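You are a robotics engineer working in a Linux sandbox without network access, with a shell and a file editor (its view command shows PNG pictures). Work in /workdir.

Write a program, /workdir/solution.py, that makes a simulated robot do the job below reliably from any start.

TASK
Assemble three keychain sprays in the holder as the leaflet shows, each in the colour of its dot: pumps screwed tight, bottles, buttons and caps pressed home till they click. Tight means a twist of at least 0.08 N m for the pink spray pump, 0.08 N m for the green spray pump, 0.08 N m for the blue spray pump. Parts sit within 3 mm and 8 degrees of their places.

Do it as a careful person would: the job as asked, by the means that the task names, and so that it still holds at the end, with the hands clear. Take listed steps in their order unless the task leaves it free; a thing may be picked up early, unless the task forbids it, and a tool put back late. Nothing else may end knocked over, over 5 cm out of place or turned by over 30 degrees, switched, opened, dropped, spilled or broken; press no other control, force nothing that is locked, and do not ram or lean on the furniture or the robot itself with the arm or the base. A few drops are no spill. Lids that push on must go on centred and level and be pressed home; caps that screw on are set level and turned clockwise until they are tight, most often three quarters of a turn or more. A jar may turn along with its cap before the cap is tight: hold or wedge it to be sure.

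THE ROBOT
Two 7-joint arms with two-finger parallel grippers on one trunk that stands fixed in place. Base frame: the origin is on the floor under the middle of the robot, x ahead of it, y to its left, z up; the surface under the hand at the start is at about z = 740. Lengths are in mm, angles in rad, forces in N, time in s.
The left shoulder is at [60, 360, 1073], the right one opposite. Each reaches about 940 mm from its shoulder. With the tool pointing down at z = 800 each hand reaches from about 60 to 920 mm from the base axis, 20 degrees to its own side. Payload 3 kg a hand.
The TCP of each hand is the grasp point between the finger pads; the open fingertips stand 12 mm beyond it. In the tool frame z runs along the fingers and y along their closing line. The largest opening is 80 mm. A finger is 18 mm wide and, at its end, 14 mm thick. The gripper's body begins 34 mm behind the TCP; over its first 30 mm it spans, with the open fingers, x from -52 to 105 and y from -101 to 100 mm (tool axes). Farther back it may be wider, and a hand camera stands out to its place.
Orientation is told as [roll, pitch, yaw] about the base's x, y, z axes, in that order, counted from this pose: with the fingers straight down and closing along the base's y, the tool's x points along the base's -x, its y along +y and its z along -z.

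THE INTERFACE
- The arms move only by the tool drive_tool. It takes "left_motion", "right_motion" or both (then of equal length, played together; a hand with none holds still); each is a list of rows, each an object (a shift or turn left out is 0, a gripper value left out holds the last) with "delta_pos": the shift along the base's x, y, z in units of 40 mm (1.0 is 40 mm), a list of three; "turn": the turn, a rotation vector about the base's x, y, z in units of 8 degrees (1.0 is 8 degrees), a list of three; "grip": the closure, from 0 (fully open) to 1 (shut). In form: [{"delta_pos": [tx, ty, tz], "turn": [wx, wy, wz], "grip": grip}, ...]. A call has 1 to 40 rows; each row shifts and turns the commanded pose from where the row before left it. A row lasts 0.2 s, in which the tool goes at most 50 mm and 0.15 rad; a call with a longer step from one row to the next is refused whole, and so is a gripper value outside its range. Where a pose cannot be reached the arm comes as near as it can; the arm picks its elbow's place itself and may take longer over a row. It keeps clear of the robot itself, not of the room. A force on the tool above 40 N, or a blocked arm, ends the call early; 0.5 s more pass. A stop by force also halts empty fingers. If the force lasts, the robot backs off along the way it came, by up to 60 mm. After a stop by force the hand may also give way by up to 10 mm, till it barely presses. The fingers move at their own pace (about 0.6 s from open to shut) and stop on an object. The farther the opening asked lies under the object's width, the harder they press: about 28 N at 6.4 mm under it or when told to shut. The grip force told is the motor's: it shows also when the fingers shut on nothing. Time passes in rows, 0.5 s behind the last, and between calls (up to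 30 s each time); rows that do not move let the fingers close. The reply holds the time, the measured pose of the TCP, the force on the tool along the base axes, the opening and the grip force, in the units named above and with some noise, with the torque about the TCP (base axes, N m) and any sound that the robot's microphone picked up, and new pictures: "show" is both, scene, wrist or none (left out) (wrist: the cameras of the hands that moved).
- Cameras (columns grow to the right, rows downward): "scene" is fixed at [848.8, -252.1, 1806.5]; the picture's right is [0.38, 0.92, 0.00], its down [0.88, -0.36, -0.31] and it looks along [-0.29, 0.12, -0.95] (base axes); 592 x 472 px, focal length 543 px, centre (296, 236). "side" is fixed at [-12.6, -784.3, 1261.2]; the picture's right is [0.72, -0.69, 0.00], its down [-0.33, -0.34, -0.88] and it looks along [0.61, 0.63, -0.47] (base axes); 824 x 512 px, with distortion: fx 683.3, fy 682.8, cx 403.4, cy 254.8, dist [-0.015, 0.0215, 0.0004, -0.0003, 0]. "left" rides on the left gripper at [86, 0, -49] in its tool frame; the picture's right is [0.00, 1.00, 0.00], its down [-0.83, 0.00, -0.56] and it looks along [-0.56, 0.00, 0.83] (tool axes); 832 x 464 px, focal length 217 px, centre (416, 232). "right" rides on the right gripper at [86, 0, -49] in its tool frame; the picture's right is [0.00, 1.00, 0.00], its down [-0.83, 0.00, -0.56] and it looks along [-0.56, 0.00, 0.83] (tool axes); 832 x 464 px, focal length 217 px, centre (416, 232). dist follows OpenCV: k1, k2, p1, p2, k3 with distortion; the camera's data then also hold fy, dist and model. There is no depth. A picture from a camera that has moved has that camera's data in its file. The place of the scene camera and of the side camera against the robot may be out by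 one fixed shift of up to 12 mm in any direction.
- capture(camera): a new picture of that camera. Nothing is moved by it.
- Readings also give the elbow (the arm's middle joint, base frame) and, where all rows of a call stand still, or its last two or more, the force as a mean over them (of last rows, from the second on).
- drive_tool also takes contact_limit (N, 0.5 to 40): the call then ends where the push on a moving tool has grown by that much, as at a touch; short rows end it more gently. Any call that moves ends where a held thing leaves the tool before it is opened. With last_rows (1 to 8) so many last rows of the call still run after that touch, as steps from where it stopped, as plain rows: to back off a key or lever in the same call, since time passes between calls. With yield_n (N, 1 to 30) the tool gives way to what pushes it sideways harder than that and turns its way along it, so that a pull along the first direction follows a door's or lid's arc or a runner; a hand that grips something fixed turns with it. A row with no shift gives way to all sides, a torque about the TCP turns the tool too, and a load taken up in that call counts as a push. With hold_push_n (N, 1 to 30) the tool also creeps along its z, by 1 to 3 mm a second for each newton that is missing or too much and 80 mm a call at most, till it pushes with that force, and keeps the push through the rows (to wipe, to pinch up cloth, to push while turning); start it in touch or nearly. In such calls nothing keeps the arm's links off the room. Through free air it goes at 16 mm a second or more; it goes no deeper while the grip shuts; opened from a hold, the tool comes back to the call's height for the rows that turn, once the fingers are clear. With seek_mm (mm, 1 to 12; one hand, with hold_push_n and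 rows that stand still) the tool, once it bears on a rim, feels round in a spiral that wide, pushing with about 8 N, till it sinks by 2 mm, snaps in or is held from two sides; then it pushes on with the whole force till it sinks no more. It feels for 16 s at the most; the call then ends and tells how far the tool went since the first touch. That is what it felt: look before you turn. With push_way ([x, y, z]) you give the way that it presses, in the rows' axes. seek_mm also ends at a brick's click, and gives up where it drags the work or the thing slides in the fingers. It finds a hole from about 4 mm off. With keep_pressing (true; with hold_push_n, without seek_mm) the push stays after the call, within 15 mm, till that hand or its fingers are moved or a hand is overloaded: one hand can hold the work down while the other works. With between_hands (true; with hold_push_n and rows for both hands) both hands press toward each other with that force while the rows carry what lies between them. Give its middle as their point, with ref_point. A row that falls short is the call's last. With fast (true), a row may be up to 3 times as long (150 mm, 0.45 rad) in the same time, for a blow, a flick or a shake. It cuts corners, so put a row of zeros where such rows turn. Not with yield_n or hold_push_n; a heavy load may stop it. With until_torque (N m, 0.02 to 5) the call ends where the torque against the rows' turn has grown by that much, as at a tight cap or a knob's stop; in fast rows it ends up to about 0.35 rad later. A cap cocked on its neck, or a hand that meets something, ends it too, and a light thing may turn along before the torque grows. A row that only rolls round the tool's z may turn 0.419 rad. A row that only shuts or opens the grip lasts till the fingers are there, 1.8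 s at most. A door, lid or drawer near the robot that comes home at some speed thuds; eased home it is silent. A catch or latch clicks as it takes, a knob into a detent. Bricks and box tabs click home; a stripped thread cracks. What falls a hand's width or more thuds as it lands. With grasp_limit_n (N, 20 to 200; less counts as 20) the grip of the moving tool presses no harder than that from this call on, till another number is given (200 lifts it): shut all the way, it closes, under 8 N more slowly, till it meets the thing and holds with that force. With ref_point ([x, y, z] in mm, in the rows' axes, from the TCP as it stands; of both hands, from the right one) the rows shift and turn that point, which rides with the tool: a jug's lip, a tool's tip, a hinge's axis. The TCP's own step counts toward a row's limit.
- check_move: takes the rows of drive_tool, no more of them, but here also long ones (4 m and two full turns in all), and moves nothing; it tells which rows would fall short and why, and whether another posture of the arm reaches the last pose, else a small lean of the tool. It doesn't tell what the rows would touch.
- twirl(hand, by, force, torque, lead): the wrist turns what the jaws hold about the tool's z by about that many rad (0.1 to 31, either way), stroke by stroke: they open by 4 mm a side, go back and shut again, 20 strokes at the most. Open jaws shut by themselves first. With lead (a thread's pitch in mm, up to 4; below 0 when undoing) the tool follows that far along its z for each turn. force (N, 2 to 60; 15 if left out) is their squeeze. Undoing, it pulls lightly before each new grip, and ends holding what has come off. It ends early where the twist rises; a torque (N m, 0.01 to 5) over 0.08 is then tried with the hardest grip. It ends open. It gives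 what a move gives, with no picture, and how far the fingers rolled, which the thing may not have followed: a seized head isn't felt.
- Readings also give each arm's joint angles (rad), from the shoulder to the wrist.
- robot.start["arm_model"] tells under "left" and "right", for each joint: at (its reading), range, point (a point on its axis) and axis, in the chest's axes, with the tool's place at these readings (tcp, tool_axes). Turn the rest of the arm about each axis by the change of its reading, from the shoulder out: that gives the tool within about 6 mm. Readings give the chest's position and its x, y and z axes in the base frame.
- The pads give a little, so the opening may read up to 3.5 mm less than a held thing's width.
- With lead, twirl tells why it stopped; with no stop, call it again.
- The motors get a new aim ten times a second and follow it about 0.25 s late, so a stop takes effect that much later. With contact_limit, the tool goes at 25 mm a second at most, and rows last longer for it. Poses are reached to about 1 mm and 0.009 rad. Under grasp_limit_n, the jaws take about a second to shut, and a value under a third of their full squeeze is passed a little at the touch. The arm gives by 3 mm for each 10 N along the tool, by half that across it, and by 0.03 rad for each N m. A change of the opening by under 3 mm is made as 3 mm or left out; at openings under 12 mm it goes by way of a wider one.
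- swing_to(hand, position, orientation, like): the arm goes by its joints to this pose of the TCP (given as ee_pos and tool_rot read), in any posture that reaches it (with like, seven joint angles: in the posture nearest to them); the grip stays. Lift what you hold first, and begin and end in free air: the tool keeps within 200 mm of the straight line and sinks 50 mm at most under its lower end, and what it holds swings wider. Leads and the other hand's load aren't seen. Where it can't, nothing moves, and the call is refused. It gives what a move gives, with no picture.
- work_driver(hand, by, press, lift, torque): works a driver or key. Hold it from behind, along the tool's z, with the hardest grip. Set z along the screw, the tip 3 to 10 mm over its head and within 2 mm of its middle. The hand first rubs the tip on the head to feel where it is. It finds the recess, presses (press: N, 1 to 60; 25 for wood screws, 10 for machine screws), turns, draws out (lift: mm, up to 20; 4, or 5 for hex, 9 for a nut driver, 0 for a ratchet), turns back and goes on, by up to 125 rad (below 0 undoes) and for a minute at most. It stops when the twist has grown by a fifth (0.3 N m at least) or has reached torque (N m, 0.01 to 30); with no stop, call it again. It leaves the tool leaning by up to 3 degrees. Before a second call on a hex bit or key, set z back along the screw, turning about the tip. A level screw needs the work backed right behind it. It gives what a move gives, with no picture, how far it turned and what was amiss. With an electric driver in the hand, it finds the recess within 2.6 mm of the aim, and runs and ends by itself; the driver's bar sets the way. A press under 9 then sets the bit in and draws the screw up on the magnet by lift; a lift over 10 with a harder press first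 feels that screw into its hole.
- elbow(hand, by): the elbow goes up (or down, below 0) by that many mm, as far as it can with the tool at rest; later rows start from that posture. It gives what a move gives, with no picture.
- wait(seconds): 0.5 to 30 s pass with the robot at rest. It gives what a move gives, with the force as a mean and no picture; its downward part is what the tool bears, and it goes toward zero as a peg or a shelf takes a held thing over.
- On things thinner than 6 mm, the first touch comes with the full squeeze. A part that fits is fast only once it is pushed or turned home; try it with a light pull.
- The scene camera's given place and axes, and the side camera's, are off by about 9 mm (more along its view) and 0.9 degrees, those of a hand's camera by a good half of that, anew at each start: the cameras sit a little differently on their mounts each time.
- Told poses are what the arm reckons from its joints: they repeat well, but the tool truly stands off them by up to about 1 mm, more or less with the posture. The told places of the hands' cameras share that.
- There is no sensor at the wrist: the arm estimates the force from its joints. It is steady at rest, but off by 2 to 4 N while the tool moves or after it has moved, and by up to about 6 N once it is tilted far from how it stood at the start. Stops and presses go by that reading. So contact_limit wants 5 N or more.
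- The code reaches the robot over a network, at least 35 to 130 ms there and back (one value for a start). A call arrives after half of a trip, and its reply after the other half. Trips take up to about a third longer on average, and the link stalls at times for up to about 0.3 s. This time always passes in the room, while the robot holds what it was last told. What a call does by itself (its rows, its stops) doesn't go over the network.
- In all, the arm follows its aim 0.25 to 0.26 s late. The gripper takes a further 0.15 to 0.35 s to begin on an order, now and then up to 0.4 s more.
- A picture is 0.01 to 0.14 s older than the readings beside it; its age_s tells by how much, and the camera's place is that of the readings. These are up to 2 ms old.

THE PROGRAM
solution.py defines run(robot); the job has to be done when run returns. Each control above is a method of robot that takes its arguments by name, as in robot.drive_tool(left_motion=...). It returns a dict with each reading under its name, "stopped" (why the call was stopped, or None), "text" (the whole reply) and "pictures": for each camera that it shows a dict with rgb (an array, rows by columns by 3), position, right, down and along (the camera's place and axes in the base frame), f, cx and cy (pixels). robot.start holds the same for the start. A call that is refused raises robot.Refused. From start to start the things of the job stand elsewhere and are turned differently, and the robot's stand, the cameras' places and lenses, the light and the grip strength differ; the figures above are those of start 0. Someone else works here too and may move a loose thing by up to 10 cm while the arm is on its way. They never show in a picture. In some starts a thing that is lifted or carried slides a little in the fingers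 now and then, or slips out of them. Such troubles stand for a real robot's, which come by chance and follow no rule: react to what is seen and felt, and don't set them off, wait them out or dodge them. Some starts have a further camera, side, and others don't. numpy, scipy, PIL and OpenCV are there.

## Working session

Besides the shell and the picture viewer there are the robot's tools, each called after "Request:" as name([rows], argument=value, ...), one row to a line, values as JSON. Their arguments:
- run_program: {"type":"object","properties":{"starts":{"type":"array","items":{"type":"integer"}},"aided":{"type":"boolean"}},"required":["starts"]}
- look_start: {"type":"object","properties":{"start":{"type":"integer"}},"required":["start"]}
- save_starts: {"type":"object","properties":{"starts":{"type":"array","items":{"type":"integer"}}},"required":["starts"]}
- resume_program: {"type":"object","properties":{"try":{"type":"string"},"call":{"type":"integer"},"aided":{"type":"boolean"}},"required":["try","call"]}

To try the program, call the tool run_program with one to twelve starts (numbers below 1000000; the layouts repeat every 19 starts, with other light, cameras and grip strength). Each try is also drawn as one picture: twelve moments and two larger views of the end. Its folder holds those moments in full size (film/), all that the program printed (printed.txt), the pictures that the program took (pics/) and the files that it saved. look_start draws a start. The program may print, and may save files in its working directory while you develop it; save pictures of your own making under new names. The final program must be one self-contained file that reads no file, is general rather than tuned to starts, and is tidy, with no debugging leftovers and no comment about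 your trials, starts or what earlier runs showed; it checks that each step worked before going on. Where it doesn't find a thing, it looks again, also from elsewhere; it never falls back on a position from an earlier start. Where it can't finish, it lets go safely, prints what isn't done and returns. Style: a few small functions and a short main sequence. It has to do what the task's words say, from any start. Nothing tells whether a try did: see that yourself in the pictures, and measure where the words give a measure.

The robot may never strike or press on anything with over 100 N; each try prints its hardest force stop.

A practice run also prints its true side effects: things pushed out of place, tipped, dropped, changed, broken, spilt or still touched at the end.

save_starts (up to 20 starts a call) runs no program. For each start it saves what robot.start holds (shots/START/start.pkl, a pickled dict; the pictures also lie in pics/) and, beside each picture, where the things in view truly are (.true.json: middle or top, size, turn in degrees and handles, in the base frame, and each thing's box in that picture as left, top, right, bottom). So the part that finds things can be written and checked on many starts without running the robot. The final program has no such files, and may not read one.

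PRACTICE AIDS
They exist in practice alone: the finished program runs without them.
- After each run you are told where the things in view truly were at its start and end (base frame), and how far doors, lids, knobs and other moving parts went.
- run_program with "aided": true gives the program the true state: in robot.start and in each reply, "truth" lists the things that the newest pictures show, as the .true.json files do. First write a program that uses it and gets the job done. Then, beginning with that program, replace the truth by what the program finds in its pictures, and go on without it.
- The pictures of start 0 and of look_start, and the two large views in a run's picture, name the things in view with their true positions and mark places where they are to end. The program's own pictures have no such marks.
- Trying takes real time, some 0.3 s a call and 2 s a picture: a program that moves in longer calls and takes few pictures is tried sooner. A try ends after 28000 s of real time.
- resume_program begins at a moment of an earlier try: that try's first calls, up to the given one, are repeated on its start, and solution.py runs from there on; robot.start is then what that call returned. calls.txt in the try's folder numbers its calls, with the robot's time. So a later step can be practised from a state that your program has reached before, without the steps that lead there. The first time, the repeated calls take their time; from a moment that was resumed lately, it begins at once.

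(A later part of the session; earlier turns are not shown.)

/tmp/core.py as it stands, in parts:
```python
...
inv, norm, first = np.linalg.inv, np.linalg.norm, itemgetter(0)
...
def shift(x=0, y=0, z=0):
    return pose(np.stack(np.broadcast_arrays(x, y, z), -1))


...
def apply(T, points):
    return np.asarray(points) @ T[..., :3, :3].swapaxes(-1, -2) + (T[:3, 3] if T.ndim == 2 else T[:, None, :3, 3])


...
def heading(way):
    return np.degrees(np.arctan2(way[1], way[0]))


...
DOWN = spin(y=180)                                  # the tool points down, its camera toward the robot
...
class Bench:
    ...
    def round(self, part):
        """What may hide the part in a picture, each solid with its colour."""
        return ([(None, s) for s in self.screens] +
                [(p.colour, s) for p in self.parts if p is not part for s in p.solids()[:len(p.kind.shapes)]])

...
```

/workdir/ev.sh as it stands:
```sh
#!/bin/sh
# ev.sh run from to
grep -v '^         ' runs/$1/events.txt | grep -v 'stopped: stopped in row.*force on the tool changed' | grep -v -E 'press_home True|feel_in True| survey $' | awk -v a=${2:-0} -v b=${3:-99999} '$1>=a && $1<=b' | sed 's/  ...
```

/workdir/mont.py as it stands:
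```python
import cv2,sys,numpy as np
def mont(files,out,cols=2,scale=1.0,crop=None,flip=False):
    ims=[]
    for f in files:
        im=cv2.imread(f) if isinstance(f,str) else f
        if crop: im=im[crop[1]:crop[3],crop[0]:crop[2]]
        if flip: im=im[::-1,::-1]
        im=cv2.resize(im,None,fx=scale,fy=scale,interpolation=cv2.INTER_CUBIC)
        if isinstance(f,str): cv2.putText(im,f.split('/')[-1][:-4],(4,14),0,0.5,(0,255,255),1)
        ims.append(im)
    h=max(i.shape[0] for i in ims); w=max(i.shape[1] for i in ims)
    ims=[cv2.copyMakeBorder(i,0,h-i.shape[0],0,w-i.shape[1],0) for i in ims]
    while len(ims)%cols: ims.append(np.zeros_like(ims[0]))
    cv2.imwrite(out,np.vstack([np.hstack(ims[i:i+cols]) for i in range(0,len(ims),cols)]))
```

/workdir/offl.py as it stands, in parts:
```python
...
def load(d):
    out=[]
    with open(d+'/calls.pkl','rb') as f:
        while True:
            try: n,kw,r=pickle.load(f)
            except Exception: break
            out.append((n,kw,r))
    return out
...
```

View /tmp/v.png

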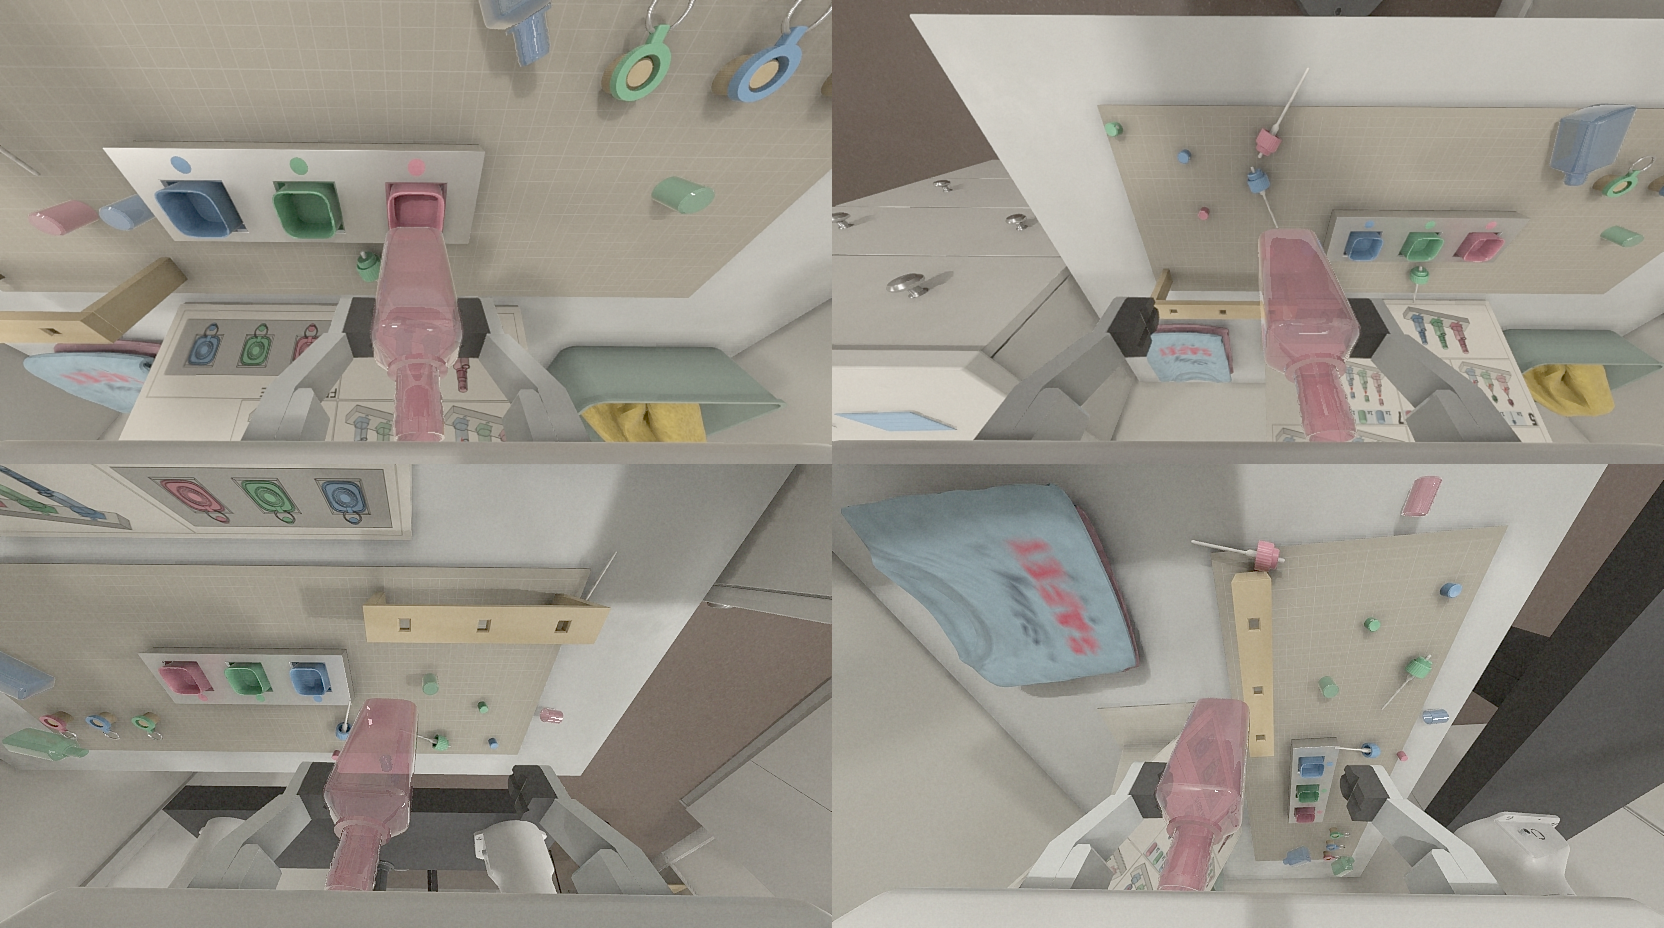

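```bash
cd /workdir; export OMP_NUM_THREADS=1 OPENBLAS_NUM_THREADS=1; cat > t24.py <<'E'
from offl import *
def T_of(r,h):
    T=shift(*r[h+'_ee_pos']); T[:3,:3]=Rotation.from_euler('xyz',r[h+'_tool_rot']).as_matrix(); return T@DOWN
rows=[]
for d in sorted(glob.glob('runs/01[23]*')):
    C=load(d); grips={}; prev=None
    for i,(n,kw,r) in enumerate(C):
        if n=='drive_tool' and 'truth' in r:
            h='left' if 'left_motion' in kw else 'right'; m=kw[h+'_motion']
            if 'grip' in m[0]:
                T=T_of(r,h); w=r[h+'_grip_width']
                B=[t for t in r['truth'] if 'mini' in t['name'] and norm(np.array(t['centre'])-T[:3,3])<50]
                if m[0]['grip']==1 and B and 28<w<36:
                    p=[t for t in prev['truth'] if t['name']==B[0]['name']][0]
                    grips[h]=(i,B[0]['name'],apply(inv(T),B[0]['centre']),w,apply(inv(T_of(prev,h)),p['centre']),p['tilt'],B[0]['tilt'],(p['yaw']-heading(T[:3,0])+45)%90-45)
                elif h in grips:
                    g=grips.pop(h); nx=next((c[2] for c in C[i+1:] if 'truth' in c[2] and h+'_ee_pos' in c[2] and norm(np.array(c[2][h+'_ee_pos'])-T[:3,3])>30),None)
                    if nx is None: continue
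                    t=[t for t in nx['truth'] if t['name']==g[1]]
                    stuck=t and norm(apply(inv(T_of(nx,h)),t[0]['centre'])-g[2])<12
                    if abs(g[2][0])<5 and g[2][2]>0: print(d[5:8],d[-2:],h[0],g[0],'before',g[4].round(1),'after',g[2].round(1),f'w {g[3]:.1f} tilt {g[5]}>{g[6]} yaw {g[7]:.0f}','STUCK' if stuck else '')
        if 'truth' in r and 'left_ee_pos' in r: prev=r
E
python t24.py | sed 's/  */ /g' | awk '/STUCK/ || NR%2==0'
```

```text
012 20 r 310 before [ 1.7 -0.8 10.9] after [ 1.8 -0.3 11.3] w 33.4 tilt 45>44 yaw -1 
012 23 r 237 before [-2.2 3.9 9.4] after [-2. -0. 10.4] w 32.5 tilt 46>47 yaw -2 
012 26 r 315 before [0.5 1.2 7.9] after [0.9 0.2 8.9] w 33.3 tilt 48>48 yaw -5 
012 31 r 180 before [2.1 3.9 9.1] after [2. 0.4 9.5] w 32.8 tilt 46>46 yaw -1 
012 31 r 314 before [-0.7 3.7 9.2] after [0.2 0.7 9.3] w 32.8 tilt 43>44 yaw 1 
013 19 r 400 before [-0.5 -0.6 9.5] after [-0.6 -0.5 9.3] w 32.6 tilt 45>45 yaw -0 STUCK
013 19 r 491 before [ 0.4 -1.1 10.1] after [ 0.6 0.2 11. ] w 32.6 tilt 45>46 yaw -1 
013 19 r 641 before [-0. 0.1 9.7] after [-2. 0.2 9.9] w 31.6 tilt 0>0 yaw 3 
013 19 l 845 before [1.2 1.5 9.4] after [ 2.1 -0.5 9.2] w 31.6 tilt 0>0 yaw 0 
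013 19 l 1017 before [-0.4 2.4 8.4] after [1.5 0.4 7.6] w 31.6 tilt 0>1 yaw -1 
013 19 l 1189 before [-0.1 0.9 9.2] after [-0.1 -0.1 9. ] w 31.6 tilt 0>0 yaw -0 
013 20 r 296 before [-0. -0.4 11.1] after [-0.9 -0.3 10.6] w 31.9 tilt 0>2 yaw 1 STUCK
013 20 l 467 before [0.2 0. 8.4] after [1.2 0. 8.7] w 32.7 tilt 45>45 yaw 0 
013 20 l 645 before [ 1.4 -0.6 11. ] after [ 1.2 -0.4 11.7] w 31.9 tilt 0>1 yaw 0 STUCK
013 20 r 812 before [0.8 0.1 8.7] after [ 0.8 -0.2 9.3] w 32.7 tilt 45>45 yaw -1 
013 20 r 954 before [-1.1 -0.2 10.9] after [-0.1 -0.4 11.3] w 31.5 tilt 0>1 yaw 2 STUCK
013 20 r 1092 before [-0.9 0.2 11. ] after [-1. 0.3 10.3] w 31.9 tilt 0>1 yaw 3 STUCK
013 23 r 394 before [-1.5 0.6 10.4] after [-1.8 0.5 10.8] w 33.5 tilt 44>44 yaw -1 STUCK
013 23 r 488 before [-1.8 1. 9.8] after [-1.9 -0.3 10.8] w 33.8 tilt 45>45 yaw 2 STUCK
013 23 r 574 before [-0.8 0.8 10.7] after [-0.8 0.5 10.8] w 33.8 tilt 47>47 yaw 2 
013 23 l 735 before [-2.1 -1.5 10.5] after [-4.3 -0.7 10.5] w 31.9 tilt 0>0 yaw -6 
013 23 l 903 before [ 0.6 -0.9 10.8] after [ 1.6 -0.8 10.7] w 31.9 tilt 0>0 yaw -1 
013 23 l 1055 before [ 1.1 -1.6 10.4] after [ 1.2 -0.5 10.3] w 31.9 tilt 0>0 yaw -0 
013 23 l 1207 before [ 1.1 -1.3 10.7] after [ 1.1 -0.2 10.7] w 31.9 tilt 0>0 yaw -1 
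013 26 r 267 before [-0.1 0.5 9.4] after [0.1 0.4 9.5] w 32.5 tilt 0>0 yaw 3 
013 26 r 403 before [-0.5 0.8 10.1] after [-0.6 -0.1 9.1] w 32.2 tilt 0>0 yaw -0 
013 26 r 538 before [-0.1 0.3 10.1] after [-0.1 0.3 9.1] w 32.5 tilt 0>1 yaw -0 
013 26 r 674 before [-0.2 0. 9.5] after [-0.6 0.2 9.4] w 32.5 tilt 0>0 yaw 3 
013 26 r 808 before [ 0.3 0.9 10.1] after [ 0.3 -0.1 9.2] w 32.5 tilt 0>0 yaw 3 
013 26 r 944 before [-0.6 -0.1 9.5] after [-0.5 -0.3 9.5] w 32.2 tilt 0>0 yaw -0 
013 26 r 1080 before [-1. 0.1 10. ] after [-0.9 0.2 9. ] w 32.8 tilt 0>0 yaw 3 
013 26 r 1216 before [-1. 0.3 9.7] after [-1. 0.4 9.7] w 32.5 tilt 0>0 yaw 2 
013 29 l 361 before [0.2 0.6 9.5] after [ 0.2 -0.4 9.3] w 31.8 tilt 0>0 yaw 0 
013 29 l 528 before [-0.6 0.4 10.1] after [-0.6 -0.7 9.7] w 31.8 tilt 0>0 yaw -1 
013 29 l 695 before [-0. 0.6 10. ] after [-0. -0.3 9.5] w 31.8 tilt 0>0 yaw -1 
013 29 l 858 before [0.9 1.5 9. ] after [-0.3 0.3 9.5] w 31.8 tilt 0>0 yaw -1 
013 29 l 1026 before [-0.7 0.2 9.5] after [-0.7 0.1 9.1] w 31.8 tilt 0>0 yaw -1 
013 29 l 1200 before [-0.2 1. 9.5] after [-0.2 -0. 9.4] w 31.8 tilt 0>1 yaw -0 
013 31 r 508 before [0.4 0.2 9.8] after [0.3 0.3 8.7] w 31.3 tilt 0>0 yaw 4 
013 31 r 579 before [-0.6 -0.1 9.7] after [-2.4 0.5 9.6] w 31.7 tilt 0>3 yaw 2 STUCK
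013 31 r 664 before [0.3 0.3 8.6] after [0.4 0.5 9.1] w 32.8 tilt 45>45 yaw -0 
013 31 r 807 before [-0.8 -0.2 9.6] after [-1. 0. 9.6] w 31.7 tilt 0>0 yaw 3 
013 31 r 945 before [-0.5 1.5 9.3] after [-0.5 0.6 9.3] w 31.3 tilt 0>0 yaw 2 
013 31 r 1083 before [-0.3 0.8 9.7] after [-1.4 -0.2 9.7] w 31.3 tilt 0>0 yaw 3 
013 31 r 1221 before [0.6 0.5 9.9] after [ 0.5 -0.4 9.9] w 31.3 tilt 0>0 yaw 3 
013 34 r 393 before [ 0.6 -0.1 9. ] after [0.6 1. 9. ] w 31.6 tilt 0>0 yaw -1 
013 34 r 541 before [0.3 1.2 8.5] after [-0.7 0.2 7.7] w 31.8 tilt 0>1 yaw -1 
013 34 r 689 before [-0.6 0.9 9. ] after [-0.6 0.9 9.1] w 31.6 tilt 0>0 yaw -0 
013 34 r 837 before [0.8 0.7 9.5] after [ 0.7 -0.1 9. ] w 31.6 tilt 0>1 yaw -1 
013 34 r 988 before [0.8 0.2 9.3] after [0.6 0.7 8.1] w 31.6 tilt 0>0 yaw -0 
013 34 r 1136 before [0.1 1.2 8.6] after [0.1 0.3 8.6] w 31.5 tilt 0>0 yaw 0 
013 35 r 293 before [0.3 0.7 8.1] after [ 0.2 -0.2 7. ] w 32.4 tilt 0>0 yaw 1 
013 35 r 447 before [0.9 0.8 9.7] after [ 0.6 -0.4 9.7] w 32.4 tilt 0>0 yaw -0 
013 35 r 581 before [0.4 0.3 8.5] after [ 0.9 -0.3 8.2] w 32.4 tilt 0>0 yaw -1 
013 35 r 715 before [0.6 0.8 8.5] after [0.7 0.8 8.6] w 32.4 tilt 0>0 yaw -0 
013 35 r 849 before [ 0.3 -0.6 8. ] after [0.6 0.7 8. ] w 32.4 tilt 0>0 yaw -0 
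013 35 r 983 before [ 0.8 -0.2 9.2] after [0.7 0.9 8.4] w 32.8 tilt 0>2 yaw -1 
013 35 r 1117 before [ 0.5 -1.2 9.5] after [ 1.4 -0.1 9.6] w 32.4 tilt 0>0 yaw -1 
```

```bash
cd /workdir; export OMP_NUM_THREADS=1 OPENBLAS_NUM_THREADS=1; ./ev.sh 013_start19 225 246; python cl.py 013_start19 63 68 "blue pump"; python cl.py 013_start20 1164 1170 "blue mini"; for s in 19 20 23 29 31 34 35; do echo "== $s: $(grep -E 'lower .* bumper|take .* bumper|measure_hold .* bumper' runs/013_start$s/events.txt | sed -E 's/.*lower.*over ([-0-9.]+).*/\1/; s/.*take (.).* (fit|move|pass) .*/| \1 \2/; s/.*measure_hold.*d\(tool\) (\[[^]]*\]) (\[[^]]*\]) err (\[[^]]*\]) tilt(.*)/m\3\4/' | tr '\n' ' ')"; done; grep -h -E 'feel_in' runs/012*/events.txt | cut -c12-70 | tr '\n' ';'
```

```text
 231 376 inspect pink bumper left share 0.74 err [-0.9 0.1 0.1] tilt 0/0 
 231 376 orient pink bumper True views 2 [0.47, 1.12] err [-0.9 0.1 0.1] tilt 0/0 
 239 385 take pink bumper left fit cost 0.2 w 38.8 
 241 387 measure_hold pink bumper left share 0.41 d(tool) [-0.2 0.4 2.0] [-0.0 -7.9 0.0] err [-0.1 1.2 2.3] tilt 8/1 
 241 387 TROUBLE the pink bumper cannot be brought to its seat
 245 393 lower pink bumper over 4.4 F [-0.1 0.5 0.8] 
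63 drive r 1r grip 13 -> [759.2 -327.2 871.5] [0 -0 80] F[-0 -0 2] w12.6 T[777 -347 760] t90 y-133.0
64 swing r to [811 -376 809] [-6 -4 145] -> [810.7 -375.9 807.9] [-6 -3 145] F[2 1 0] w12.6 T[777 -347 760] t90 y-133.0
65 capture right
66 drive r 1r [0.9 1.2 -11.3] -> [811.5 -374.5 797.2] [-6 -4 145] F[1 -0 2] w12.6 T[777 -347 760] t90 y-133.0
67 drive r 7r [0.3 3.8 -33.3] contact=7 -> [811.3 -370.4 763.1] [-6 -3 145] F[1 -1 2] w12.6 T[777 -349 756] t79 y-101.0
68 drive r 1r grip 0 -> [811.3 -370.5 763.2] [-6 -3 145] F[1 -1 2] w0.0 T[778 -348 756] t79 y-98.0
1164 drive l 7r [-0.3 -0.3 -33 ] contact=7 -> [437.5 64.3 768 ] [-0 1 28] F[2 -1 2] w47.9 T[463 79 765] t90 y26.0
1165 drive l 1r grip 0 -> [437.4 64.3 768 ] [-0 1 28] F[2 -1 1] w31.5 T[464 79 765] t90 y96.0
1166 drive l 2r [-0.6 0.2 14.3] -> [436.7 65.4 782.3] [0 -0 28] F[2 -1 -1] w31.5 T[463 80 780] t89 y178.0
1167 drive l 4r [0.1 -0.9 50 ] -> [436.5 64.3 832.2] [0 0 28] F[1 -2 0] w31.5 T[463 79 829] t90 y173.0
1168 swing l to [455 54 836] [-12 4 -11] -> [455.1 54.5 836.3] [-12 5 -11] F[1 -1 -2] w31.5 T[484 48 831] t94 y61.0
1169 swing l to [477 31 846] [-24 -16 -47] -> [476.8 30.8 846.5] [-24 -16 -47] F[-1 1 0] w31.5 T[496 9 852] t74 y75.0
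1170 swing l to [510 -1 867] [0 -45 -90] -> [498.9 8.4 858.4] [-9 -37 -76] F[2 -2 1] w0.0 T[492 -24 765] t90 y-40.0 STOP
== 19: | p fit m[-0.1 1.2 2.3] 8/1  4.4 | p fit m[0.8 0.6 0.3] 0/0  0.0 | g fit m[0.6 -0.3 -0.0] 0/0  6.6 7.6 7.2 7.4 7.7 9.0 9.0 m[0.6 0.2 0.2] 0/0  0.3 | b fit m[-0.2 -0.6 0.3] 0/0  -0.1 
== 20: | p fit m[0.0 0.7 0.4] 0/0  -0.2 | g fit m[0.0 -0.6 0.9] 0/0  -0.1 | b fit m[0.3 -0.2 0.5] 0/0  -0.1 
== 23: | p move -1.1 | b move 2.3 | p fit m[-0.4 5.8 4.9] 14/5  12.5 12.0 12.6 13.4 11.0 12.2 11.7 m[-1.0 7.1 3.0] 0/9  10.5 13.2 11.9 13.2 10.8 12.5 13.2 5.4 | p fit m[-0.4 -1.4 0.3] 0/0  7.1 7.6 8.4 9.2 0.3 | g fit m[-1.0 -0.4 0.2] 0/0  7.6 6.3 10.0 7.1 7.9 6.8 10.1 m[-0.9 -0.6 0.1] 0/0  7.0 -0.0 | b fit m[-0.8 -0.2 -0.6] 0/1  6.8 7.0 7.0 9.4 -0.4 
== 29: | p fit m[0.8 0.6 1.4] 6/1  5.4 3.8 | g fit m[-0.5 0.5 -0.3] 0/0  0.2 | b fit m[0.6 0.2 -0.6] 0/1  0.9 
== 31: | p fit m[-0.1 1.1 -0.8] 0/5  6.2 6.8 9.6 7.8 2.3 | g fit m[-1.1 -0.6 -1.5] 0/0  6.0 6.3 7.1 6.6 6.9 7.5 8.9 m[-0.5 -0.5 -0.9] 0/0  5.5 5.2 7.2 6.8 6.4 7.0 9.5 -0.4 | g fit m[-0.0 0.8 -1.0] 0/0  6.8 0.3 | b fit m[-0.6 -0.9 -0.9] 0/0  7.2 6.2 8.4 6.7 7.7 7.4 9.8 m[-0.4 -0.4 -1.4] 0/1  10.0 9.9 11.7 10.0 11.2 10.4 13.1 3.2 | b fit m[-0.1 -0.2 -0.8] 0/0  9.2 6.8 10.9 10.7 9.2 9.8 12.2 m[-2.0 0.1 -1.5] 4/0  7.5 5.0 8.4 8.4 7.4 1.1 
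== 34: | p fit m[0.3 -0.4 -0.7] 0/0  7.1 6.7 8.1 8.0 -0.0 | g fit m[-0.9 -0.7 -1.1] 0/1  6.1 5.6 8.0 6.2 7.6 6.3 8.9 m[-0.8 -0.3 -1.5] 0/1  6.0 5.8 8.1 5.8 7.4 2.8 | b fit m[0.6 -0.7 -0.4] 0/0  6.6 7.7 7.2 8.0 7.8 9.8 9.3 m[0.3 -0.4 -0.2] 0/0  0.5 
== 35: | p fit m[0.2 -0.7 -1.2] 0/0  0.3 | g fit m[-0.1 -1.1 -1.5] 0/3  0.6 | b fit m[0.9 -0.4 -1.5] 0/0  0.1 
 feel_in True [0.4 0.3 -0.4] ; feel_in True [-0.6 0.1 0.4] ; feel_in True [-0.3 0.6 0.3] ; feel_in True [-0.0 0.4 1.1] ; feel_in True [-0.6 0.2 2.7] ; feel_in True [0.2 -0.1 1.8] ; feel_in True [0.7 -0.3 -1.8] ; feel_in True [0.4 -0.8 -0.2] ; feel_in True [0.8 0.1 -1.4] ; feel_in True [-0.2 1.8 3.9] ; feel_in True [-0.4 0.3 -0.8] ; feel_in True [-1.6 0.2 0.5] ; feel_in True [1.4 0.9 0.4] ; feel_in True [0.1 -0.5 -0.2] ; feel_in True [-0.2 0.6 -0.4] ; feel_in True [0.5 -0.1 0.6] ; feel_in True [0.4 -0.1 1.4] ; feel_in True [-0.2 0.5 2.8] ; feel_in True [0.6 -0.2 -0.3] ; feel_in True [0.4 -0.4 -0.4] ; feel_in True [0.3 -0.0 -0.6] ; feel_in True [0.3 0.2 3.8] ; feel_in True [0.9 -0.2 5.2] ; feel_in True [0.3 -0.2 5.1] ; feel_in True [0.8 0.3 -0.1] ; feel_in True [-0.6 0.0 -0.0] ; feel_in True [0.1 0.1 -0.1] ; feel_in True [0.0 0.2 -0.1] ; feel_in True [0.7 0.7 -0.0] ; feel_in True [0.7 0.9 0.1] ; feel_in True [-0.0 1.1 0.1] ; feel_in True [0.2 0.6 -0.1] ; feel_in True [-0.1 0.2 -0.3] ; feel_in True [0.2 0.5 0.1] ; feel_in True [0.3 -0.1 -0.1] ; feel_in True [0.0 0.8 0.1] ; feel_in True [-0.6 -0.4 -0.8] ; feel_in True [-0.1 -0.5 -0.0] ; feel_in True [-0.5 -0.7 -0.0] ; feel_in True [-0.1 -2.7 1.8] ; feel_in True [-0.4 0.2 1.9] ; feel_in True [0.1 -0.5 1.8] ; feel_in True [0.3 0.3 3.5] ; feel_in True [-0.7 -0.6 -1.4] ; feel_in True [-0.1 0.1 -1.2] ; feel_in True [0.6 -0.7 -1.9] ; feel_in True [0.2 -1.0 7.4] ; feel_in True [1.0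 0.0 4.8] ; feel_in True [-0.3 -0.1 6.0] ; feel_in False [0.1 -0.4 5.2] ; feel_in False [1.3 -1.1 5.3] ; feel_in False [0.8 -0.4 5.0] ; feel_in True [0.6 -0.6 -0.0] ;
```

```bash
cd /workdir && wc -l src/*.py && cat src/a_geom.py src/b_model.py
```

```text
  127 src/a_geom.py
   81 src/b_model.py
  149 src/c_view.py
  213 src/d_arm.py
  218 src/d_parts.py
  108 src/e_bench.py
  175 src/f_grasp.py
  193 src/g_look.py
  288 src/h_work.py
 1552 total
"""Assemble three keychain sprays in their holder.

The hand cameras find the holder and the parts. Each part is picked with a grasp that is
checked against a model of the bench, turned upright (by way of the other hand if it lies),
and fitted by touch. Lengths are in mm, angles in degrees unless a name says otherwise.
"""
from collections import namedtuple
from dataclasses import dataclass
from functools import cache
from itertools import islice, permutations, product
from operator import itemgetter

import cv2
import numpy as np
from scipy import ndimage
from scipy.optimize import least_squares
from scipy.spatial.transform import Rotation

# ------------------------------------------------------------------ geometry

Solid = namedtuple('Solid', 'pose half radius')     # a box with its four upright edges rounded
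inv, norm, first = np.linalg.inv, np.linalg.norm, itemgetter(0)


def pose(place=(0, 0, 0), turn=(0, 0, 0)):
    """A 4 x 4 pose from a place and a rotation vector, or many from many."""
    T = np.tile(np.eye(4), np.broadcast(place, turn).shape[:-1] + (1, 1))
    T[..., :3, :3], T[..., :3, 3] = Rotation.from_rotvec(np.radians(turn)).as_matrix(), place
    return T


def shift(x=0, y=0, z=0):
    return pose(np.stack(np.broadcast_arrays(x, y, z), -1))


def spin(x=0, y=0, z=0):
    return pose(turn=np.stack(np.broadcast_arrays(x, y, z), -1))


def apply(T, points):
    return np.asarray(points) @ T[..., :3, :3].swapaxes(-1, -2) + (T[:3, 3] if T.ndim == 2 else T[:, None, :3, 3])


def turn_between(A, B):
    """The rotation vector, in base axes, that turns pose A as pose B is turned."""
    return np.degrees(Rotation.from_matrix(B[:3, :3] @ A[:3, :3].T).as_rotvec())


def angle(a, b):
    return np.degrees(np.arccos(np.clip(np.dot(a, b) / norm(a) / norm(b), -1, 1)))


def heading(way):
    return np.degrees(np.arctan2(way[1], way[0]))


def box(x, y, z, radius=0):
    spans = np.array([x, y, z], float)
    return Solid(pose(spans.mean(1)), np.ptp(spans, axis=1) / 2, radius)


def post(diameter, z, x=0, y=0):
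    r = diameter / 2
    return box((x - r, x + r), (y - r, y + r), z, r)


def moved(T, solids):
    return [s._replace(pose=T @ s.pose) for s in solids]


def distance(points, solids):
    """The distance of each point from the nearest solid, below zero inside it."""
    nearest = np.full(points.shape[:-1], np.inf)
    for T, half, radius in solids:
        x, y, z = np.moveaxis(np.abs((points - T[:3, 3]) @ T[:3, :3]) - (half - (radius, radius, 0)), -1, 0)
        side = np.sqrt(np.maximum(x, 0) ** 2 + np.maximum(y, 0) ** 2) + np.minimum(np.maximum(x, y), 0) - radius
        gap = np.sqrt(np.maximum(side, 0) ** 2 + np.maximum(z, 0) ** 2) + np.minimum(np.maximum(side, z), 0)
        nearest = np.minimum(nearest, gap)
    return nearest


def gap_to(points, solids, within=30):
    """The least distance of a cloud of points, or of each of many, from the solids; told only up to a limit."""
    gaps = np.full(points.shape[:-1], float(within))
    flat, nearest = np.ascontiguousarray(points.reshape(-1, 3).T), gaps.reshape(-1)
    low, high = flat.min(1), flat.max(1)
    for solid in solids:
        middle, reach = solid.pose[:3, 3], np.abs(solid.pose[:3, :3]) @ solid.half + within
        if (middle - reach < high).all() and (middle + reach > low).all():
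            near = np.flatnonzero((np.abs(flat - middle[:, None]) < reach[:, None]).all(0))
            nearest[near] = np.minimum(nearest[near], distance(flat.T[near], [solid]))
    return gaps.min(-1)


def corners(solid):
    """Points round both ends of a solid."""
    T, half, radius = solid
    a = np.radians(np.linspace(0, 90, 7 if radius else 1))
    quarter = half[:2] - radius + radius * np.c_[np.cos(a), np.sin(a)]
    ring = np.concatenate([quarter * signs for signs in product((-1, 1), repeat=2)])
    return apply(T, np.concatenate([np.c_[ring, np.full(len(ring), z)] for z in (-half[2], half[2])]))


def skin(solids, step):
    """Points about a step apart all over the solids."""
    clouds = []
    for T, half, radius in solids:
        grid = np.stack(np.meshgrid(*[np.linspace(-h, h, int(2 * h / step) + 2) for h in half]), -1).reshape(-1, 3)
        grid = grid[(np.abs(grid) > half - 1e-6).any(1)]
        core = np.clip(grid[:, :2], radius - half[:2], half[:2] - radius)
        out = grid[:, :2] - core
        grid[:, :2] = core + out * np.minimum(1, radius / (norm(out, axis=1, keepdims=True) + 1e-9))
        clouds.append(apply(T, grid))
    return np.concatenate(clouds)


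def in_the_way(points, eye, solids, margin=1.0):
    """For each solid and each point, whether the point lies behind the solid, seen from the eye."""
    if not solids:
        return np.zeros((0, len(points)), bool)
    T, half, radius = map(np.array, zip(*solids))
    start = (eye - T[:, None, :3, 3]) @ T[:, :3, :3]
    ray = (points - eye) @ T[:, :3, :3] + 1e-9
    reach = (half + margin - np.outer(radius, (0.1, 0.1, 0)))[:, None] * np.sign(ray)
    enter, leave = ((-reach - start) / ray).max(2), ((reach - start) / ray).min(2)
    return (enter < leave) & (leave > 0) & (enter < 0.985)


# ------------------------------------------------------------------ the bench, the parts, the hand

COLOURS = ('pink', 'green', 'blue')
HOLDER_TOP = 767
DOT_PITCH, DOT_SIZE, DOT_TO_POCKET = 80, 12, 33

# The furniture, counted from the middle of the holder's top.
TABLE = box((-231, 516), (-548, 586), (-70, -27))
MAT = box((-165, 122), (-400, 401), (-27, -19))
WALL = box((-1000, 1000), (586, 700), (-800, 1200))
HOLDER = box((-43, 32), (-125, 125), (-19, 0))
RACK = [box((68.5, 98.5), (-380, -170), (42, 52.5)),
        box((68.5, 98.5), (-380, -370), (-19, 52)), box((68.5, 98.5), (-180, -170), (-19, 52))]
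LEAFLET = moved(pose((146, 0, -27), (0, 30.4, 0)), [box((0, 40), (-209, 211), (0, 308))])
CLUTTER = [box((236, 480), (304, 520), (-27, 45), 15), box((255, 460), (320, 510), (45, 100), 40),    # a bin
           box((228, 420), (-460, -276), (-27, 15)),                                                # shirts
           box((85, 700), (-1300, -585), (-800, 100))]                                              # a cabinet
POSTS = [post(d, (-19, top), -86, y) for y in (205, 275, 345) for d, top in ((20, -8), (12, -2))]


def hull(*solids):
    return np.concatenate([corners(solid) for solid in solids])


@dataclass(eq=False)
class Kind:
    """A kind of part. When it is fitted, its z points up and its x at the dot."""
    name: str
    solids: list
    shapes: list        # its coloured pieces, as they show in pictures
    seat: float         # its height over the holder when it is fitted
    rim: float          # from this high over its seat it has landed on a rim
    tips: float         # how far down its z the fingertips reach when they fit it
    split: float = 0    # how far up its z the fingers reach that pass it to the other hand
    mouth: tuple = ()   # a cup's open end: its place along z, and the radii of its hole and of its lip
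    blur: float = 0.5   # how softly its colour ends at its outline
    clicks: bool = False
    square: bool = False
    faces_dot: bool = False

    @property
    def width(self):
        return 2 * self.solids[0].half[1]


BUMPER = Kind('bumper', [box((-20, 20), (-20, 20), (-11, 11), 9)], [hull(box((-20, 20), (-20, 20), (-11, 11), 10))],
              seat=2, rim=4.5, tips=2, mouth=(11, 14, 18.7), square=True)
BOTTLE = Kind('bottle', [box((-17, 17), (-17, 17), (-32, 30), 6), post(14, (30, 51))],
              [hull(box((-16.3, 16.3), (-16.3, 16.3), (-31.3, 24.5), 7), post(18, (30, 32))), hull(post(13.5, (30, 50.5)))],
              seat=25.5, rim=9, tips=7, split=-12, blur=1.2, clicks=True, square=True)
COLLAR = Kind('collar', [post(26, (-2.5, 2.5)), box((10, 21), (-3.5, 3.5), (-2, 2)), post(22, (-1.5, 1.5), 28)],
              [hull(post(26, (-2.5, 2.5))), hull(box((10, 21), (-3, 3), (-1.5, 1.5)))],
              seat=63, rim=6, tips=-3, faces_dot=True)
PUMP = Kind('pump', [post(24, (-8, 8)), post(18, (8, 14)), post(4, (14, 21)), post(7, (-15, -8)), post(3.3, (-71, -15))],
            [hull(post(24, (-7.5, 7.5))), hull(post(17.5, (8, 14)))], seat=73, rim=9, tips=-4, split=-23)
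BUTTON = Kind('button', [post(13, (-6.5, 6.5))], [hull(post(13, (-6.5, 5.5)), post(11.5, (5.5, 6.5)))],
              seat=94, rim=3.5, tips=-4, mouth=(-6.5, 1.5, 4.7), clicks=True, faces_dot=True)
CAP = Kind('cap', [post(22, (-12, 12))], [hull(post(21.5, (-12, 10)), post(18, (10, 12)))],
           seat=93, rim=4, tips=-2, mouth=(-12, 6, 10), blur=0.8, clicks=True)
KINDS = (BUMPER, BOTTLE, COLLAR, PUMP, BUTTON, CAP)

PALM = [box((-19, 19), (-102, 102), (-110, -34), 10), box((-27, 27), (-60, 60), (-110, -60), 20),
        box((-52, -19), (-16, 16), (-81, -44.5)),
        *moved(pose((88.5, 0, -64), (0, -34, 0)), [box((-12.5, 12.5), (-13, 13), (-13.5, 13.5))]),   # the camera
        *moved(pose((54, 0, -83), (0, -21, 0)), [box((-28, 28), (-7, 7), (-6, 6))]),                 # and its stalk
        post(90, (-260, -105)), box((-25, 25), (0, 90), (-155, -115))]
OPEN_PADS = [box((-9, 9), (40, 49.4), (-3.9, 12)), box((-9, 9), (-49.4, -40), (-3.9, 12))]
RESTING_ARM = box((-70, 330), (-125, 125), (-420, 35))
DOWN = spin(y=180)                                  # the tool points down, its camera toward the robot


def fingers(opening):
    w = opening / 2
    one = [box((-9, 9), (w, w + 14), (-5, 12)), box((-9, 9), (w + 2, w + 20), (-14, -5)),
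           box((-10, 10), (w + 4, w + 26), (-34, -14))]
    return one + moved(spin(z=180), one)


PALM_SKIN, ROUGH_PALM, ROUGH_FINGERS = skin(PALM[:5], 8), skin(PALM[:5], 14), skin(fingers(0.01), 9)
PALM_SKIN = np.concatenate([PALM_SKIN, skin(PALM[5:], 16)])
```

```bash
cd /workdir && cat src/d_arm.py
```

```text
# ------------------------------------------------------------------ the arms

SWING = np.array([0.9] * 6 + [1.7])     # the most that each joint turns in one swing (rad)


class Trouble(Exception):
    """A step did not go as it should."""


class Joints:
    """An arm's kinematics, for many postures at once."""

    def __init__(self, start, name):
        model = start['arm_model'][name]
        chest = shift(*start['chest position'])
        chest[:3, :3] = np.transpose(start['chest axes'])
        self.zero, (self.low, self.high) = np.array(model['at']), np.transpose(model['range'])
        self.points = apply(chest, model['point'])
        self.axes = model['axis'] / norm(model['axis'], axis=1, keepdims=True) @ chest[:3, :3].T
        self.cross = np.cross(np.eye(3), self.axes[:, None])
        self.tool = shift(*model['tcp'])
        self.tool[:3, :3] = Rotation.from_matrix(np.transpose(model['tool_axes'])).as_matrix()
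        self.tool = chest @ self.tool

    def forward(self, postures):
        """The tool's poses, and the joints' points and axes."""
        a = (postures - self.zero)[:, :, None, None]
        turns = np.eye(3) + np.sin(a) * self.cross + (1 - np.cos(a)) * (self.cross @ self.cross)
        T, points, axes = np.tile(np.eye(4), (len(a), 1, 1)), [], []
        for j in range(7):
            points.append(T[:, :3, :3] @ self.points[j] + T[:, :3, 3])
            axes.append(T[:, :3, :3] @ self.axes[j])
            T[:, :3, :3] = T[:, :3, :3] @ turns[:, j]
            T[:, :3, 3] = points[-1] - T[:, :3, :3] @ self.points[j]
        return T @ self.tool, np.stack(points, 1), np.stack(axes, 1)

    def solve(self, goal, seeds):
        """The postures, found from the seeds, that put the tool at the goal."""
        q = np.clip(seeds, self.low, self.high)
        for _ in range(24):
            T, points, axes = self.forward(q)
            turn = Rotation.from_matrix(goal[:3, :3] @ T[:, :3, :3].transpose(0, 2, 1)).as_rotvec()
            error = np.c_[(goal[:3, 3] - T[:, :3, 3]) / 300, turn]
            done = norm(error, axis=1) < 2e-3
            if done.all():
                break
            J = np.concatenate([np.cross(axes, T[:, None, :3, 3] - points) / 300, axes], 2)
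            step = (J @ np.linalg.solve(J.transpose(0, 2, 1) @ J + 1e-3 * np.eye(6), error[..., None]))[..., 0]
            step *= np.minimum(1, 0.5 / (np.abs(step).max(1, keepdims=True) + 1e-9))
            q = np.clip(q + step, self.low + 0.15, self.high - 0.15)
        return q[done]

    def link_gap(self, postures, solids):
        """How far the elbow, the forearm and the wrist stay from the solids."""
        _, points, axes = self.forward(postures)
        elbow, wrist = points[:, 3], points[:, 5]
        balls = [(elbow, 125), ((elbow + wrist) / 2, 105), (wrist + 65 * axes[:, 5], 70),
                 (wrist - 65 * axes[:, 5], 70), (wrist, 80)]
        return np.min([distance(centre, solids) - radius for centre, radius in balls], axis=0)


class Arm:
    def __init__(self, bench, name):
        self.bench, self.robot, self.name = bench, bench.robot, name
        self.side = 1 if name == 'left' else -1
        self.rest = shift(400, self.side * 400, 1040) @ DOWN
        self.joints = Joints(self.robot.start, name)
        self.bias = np.eye(4)       # from this arm's reckoning to the bench as both arms know it
        self.mount = inv(self.tool) @ camera_pose(self.robot.start['pictures'][name])
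        self.fix = np.eye(4)        # where the camera truly sits, against its told pose
        self.white = None           # the camera's colour cast
        self.part = None            # the part in the hand,
        self.hold = None            # the tool's pose in that part's frame,
        self.held_width = 0         # and the opening with which it was taken

    def reading(self, name):
        return np.array(self.bench.readings[f'{self.name}_{name}'], float)

    @property
    def tool(self):
        T = shift(*self.reading('ee_pos'))
        T[:3, :3] = Rotation.from_euler('xyz', self.reading('tool_rot')).as_matrix()
        return self.bias @ T @ DOWN

    @property
    def width(self):
        return float(self.reading('grip_width'))

    def load(self):
        return moved(inv(self.hold), self.part.kind.solids) if self.part else []

    def body(self):
        return moved(self.tool, PALM + fingers(self.width) + self.load())

    def look(self):
        view = View(self.robot.capture(camera=self.name)['pictures'][self.name], self.white)
        view.camera, view.tool = self.bias @ view.told @ self.fix, self.bias @ view.told @ inv(self.mount)
        view.hand = moved(view.tool, PALM[:1] + fingers(self.width))
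        return view

    def call(self, control, **arguments):
        reply = getattr(self.robot, control)(**arguments)
        self.bench.readings.update(reply)
        heard = ' '.join(line for line in reply['text'].splitlines() if line.startswith('heard'))
        self.bench.clicks += heard.count('snap') - heard.count('pop')
        if 'blocked' in (reply['stopped'] or ''):
            raise Trouble(f'the {self.name} arm was blocked')
        if self.part and self.width < max(self.held_width - 4, self.held_width / 3):
            part, self.part = self.part, None
            raise Trouble(f'the {part} slipped out of the hand')
        return reply

    def drive(self, rows, **options):
        return self.call('drive_tool', **{f'{self.name}_motion': rows}, **options)

    def line(self, goal, speed=120, **options):
        """Go straight to a pose of the tool, and tell whether something stopped it."""
        way, turn = goal[:3, 3] - self.tool[:3, 3], turn_between(self.tool, goal)
        count = int(min(40, max(norm(way) / (0.2 * speed), norm(turn) / 6) + 1))
        row = {'delta_pos': (way / count / 40).tolist(), 'turn': (turn / count / 8).tolist()}
        return bool(self.drive([row] * count, **options)['stopped'])

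    def grip(self, opening):
        if abs(opening - self.width) > 2 or opening == 0:
            self.drive([{'grip': 1 - opening / 80}])

    def pinch(self, part, hold, least, most):
        """Shut the fingers on a part, and check by their opening that they have it."""
        self.grip(0)
        if not max(least - 4, 0.6) < self.width < most + 2:
            raise Trouble(f'the fingers missed the {part}')
        self.part, self.hold, self.held_width, part.pose = part, hold, self.width, None

    def let_go(self, spare=12):
        self.part = None
        self.grip(min(self.width + spare, 80))

    def link_gap(self, postures):
        return self.joints.link_gap(postures, self.bench.furniture + moved(self.bench.other(self).rest, [RESTING_ARM]))

    def posture(self, goal, near=None):
        """An easy posture for a pose of the tool, elbow up and clear of the room, and its cost; or None."""
        near = self.reading('joint angles') if near is None else near
        toward = np.radians(heading(goal[:3, 3] - self.joints.points[0])) * self.joints.axes[0, 2]
        seeds = [near] + [(toward - 0.6 * swivel, 0.3, swivel, 2.0, bend, 0.9, roll)
                          for swivel in (-0.7, 0, 0.7) for bend in (-1, 0, 1) for roll in (-2.6, -0.8, 1)]
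        q = self.joints.solve(goal, np.array(seeds))
        q = q[np.abs(q[:, 2]) < 0.9]
        gap = self.link_gap(q) if len(q) else np.zeros(0)
        q, gap = q[gap > 5], gap[gap > 5]
        if len(q) == 0:
            return None, np.inf
        spare = np.minimum(q - self.joints.low, self.joints.high - q)
        cost = (0.3 * np.abs(q - near).max(1) + 0.5 * q[:, 2] ** 2 + 0.5 * (q[:, 0] - toward) ** 2
                + 0.15 * q[:, 4] ** 2 + np.exp(-gap / 20) + np.exp(2 - spare / 0.12).sum(1))
        return q[np.argmin(cost)], cost.min()

    def reaches(self, goal):
        return self.posture(goal)[1] < 5

    def bother(self, goal):
        """A rough cost of turning the hand to a pose; it cannot roll through the side where its camera points inward."""
        now, then = [(self.side * heading(-T[:3, 0]) - 110) % 360 for T in (self.tool, goal)]
        return abs(then - now) / 400 + (abs(then - 200) / 200) ** 4

    def way_is_free(self, start, end):
        steps = np.linspace(start, end, int(np.abs(end - start).max() / 0.04) + 3)
        points = np.concatenate([PALM_SKIN[::3], skin(fingers(self.width) + self.load(), 8)])
        things = self.bench.obstacles(self)
        gaps = np.array([gap_to(apply(T, points), things, 8) for T in self.joints.forward(steps)[0]])
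        links = self.link_gap(steps)
        return gaps[1:-1].min() > min(6, gaps[0] - 0.3) and links[1:].min() > min(0, links[0] - 1)

    def routes(self, goal, end):
        """Lists of postures that lead to the goal: straight, then by way of higher poses, then by the place of rest."""
        yield [end]
        for height in (110, 160, 220, 280):
            over = [self.posture(shift(z=max(0, HOLDER_TOP + height - T[2, 3])) @ T, q)[0]
                    for T, q in ((self.tool, None), (goal, end))]
            yield from ([over[0], end], [over[1], end], over + [end])
        aside = self.posture(self.rest)[0]
        yield from ([aside, end], [over[0], aside, over[1], end])

    def follow(self, route, goal):
        """Go through the postures in short swings, which keep to the way that was checked; tell whether that was done."""
        postures = [self.reading('joint angles')]
        if any(q is None for q in route) or not all(map(self.way_is_free, postures + route, route)):
            return False
        for q in route:
            postures += list(np.linspace(postures[-1], q, int((np.abs(q - postures[-1]) / SWING).max()) + 2)[1:])
        for q, T in zip(postures[1:], [*self.joints.forward(np.array(postures))[0][1:-1], inv(self.bias) @ goal]):
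            angles = Rotation.from_matrix((T @ DOWN)[:3, :3]).as_euler('xyz')
            try:
                reply = self.call('swing_to', hand=self.name, position=T[:3, 3].tolist(), orientation=angles.tolist(),
                                  like=q.tolist())
            except self.robot.Refused:
                return False
            if reply['stopped']:
                raise Trouble(f'the {self.name} arm was stopped on its way')
        return True

    def swing(self, goal):
        """Go to a pose through free air."""
        end = self.posture(goal)[0]
        if end is None or not any(self.follow(route, goal) for route in self.routes(goal, end)):
            raise Trouble(f'the {self.name} arm has no free way')

    def park(self):
        if norm((self.tool - self.rest)[:3, 3]) > 10:
            self.swing(self.rest)
```

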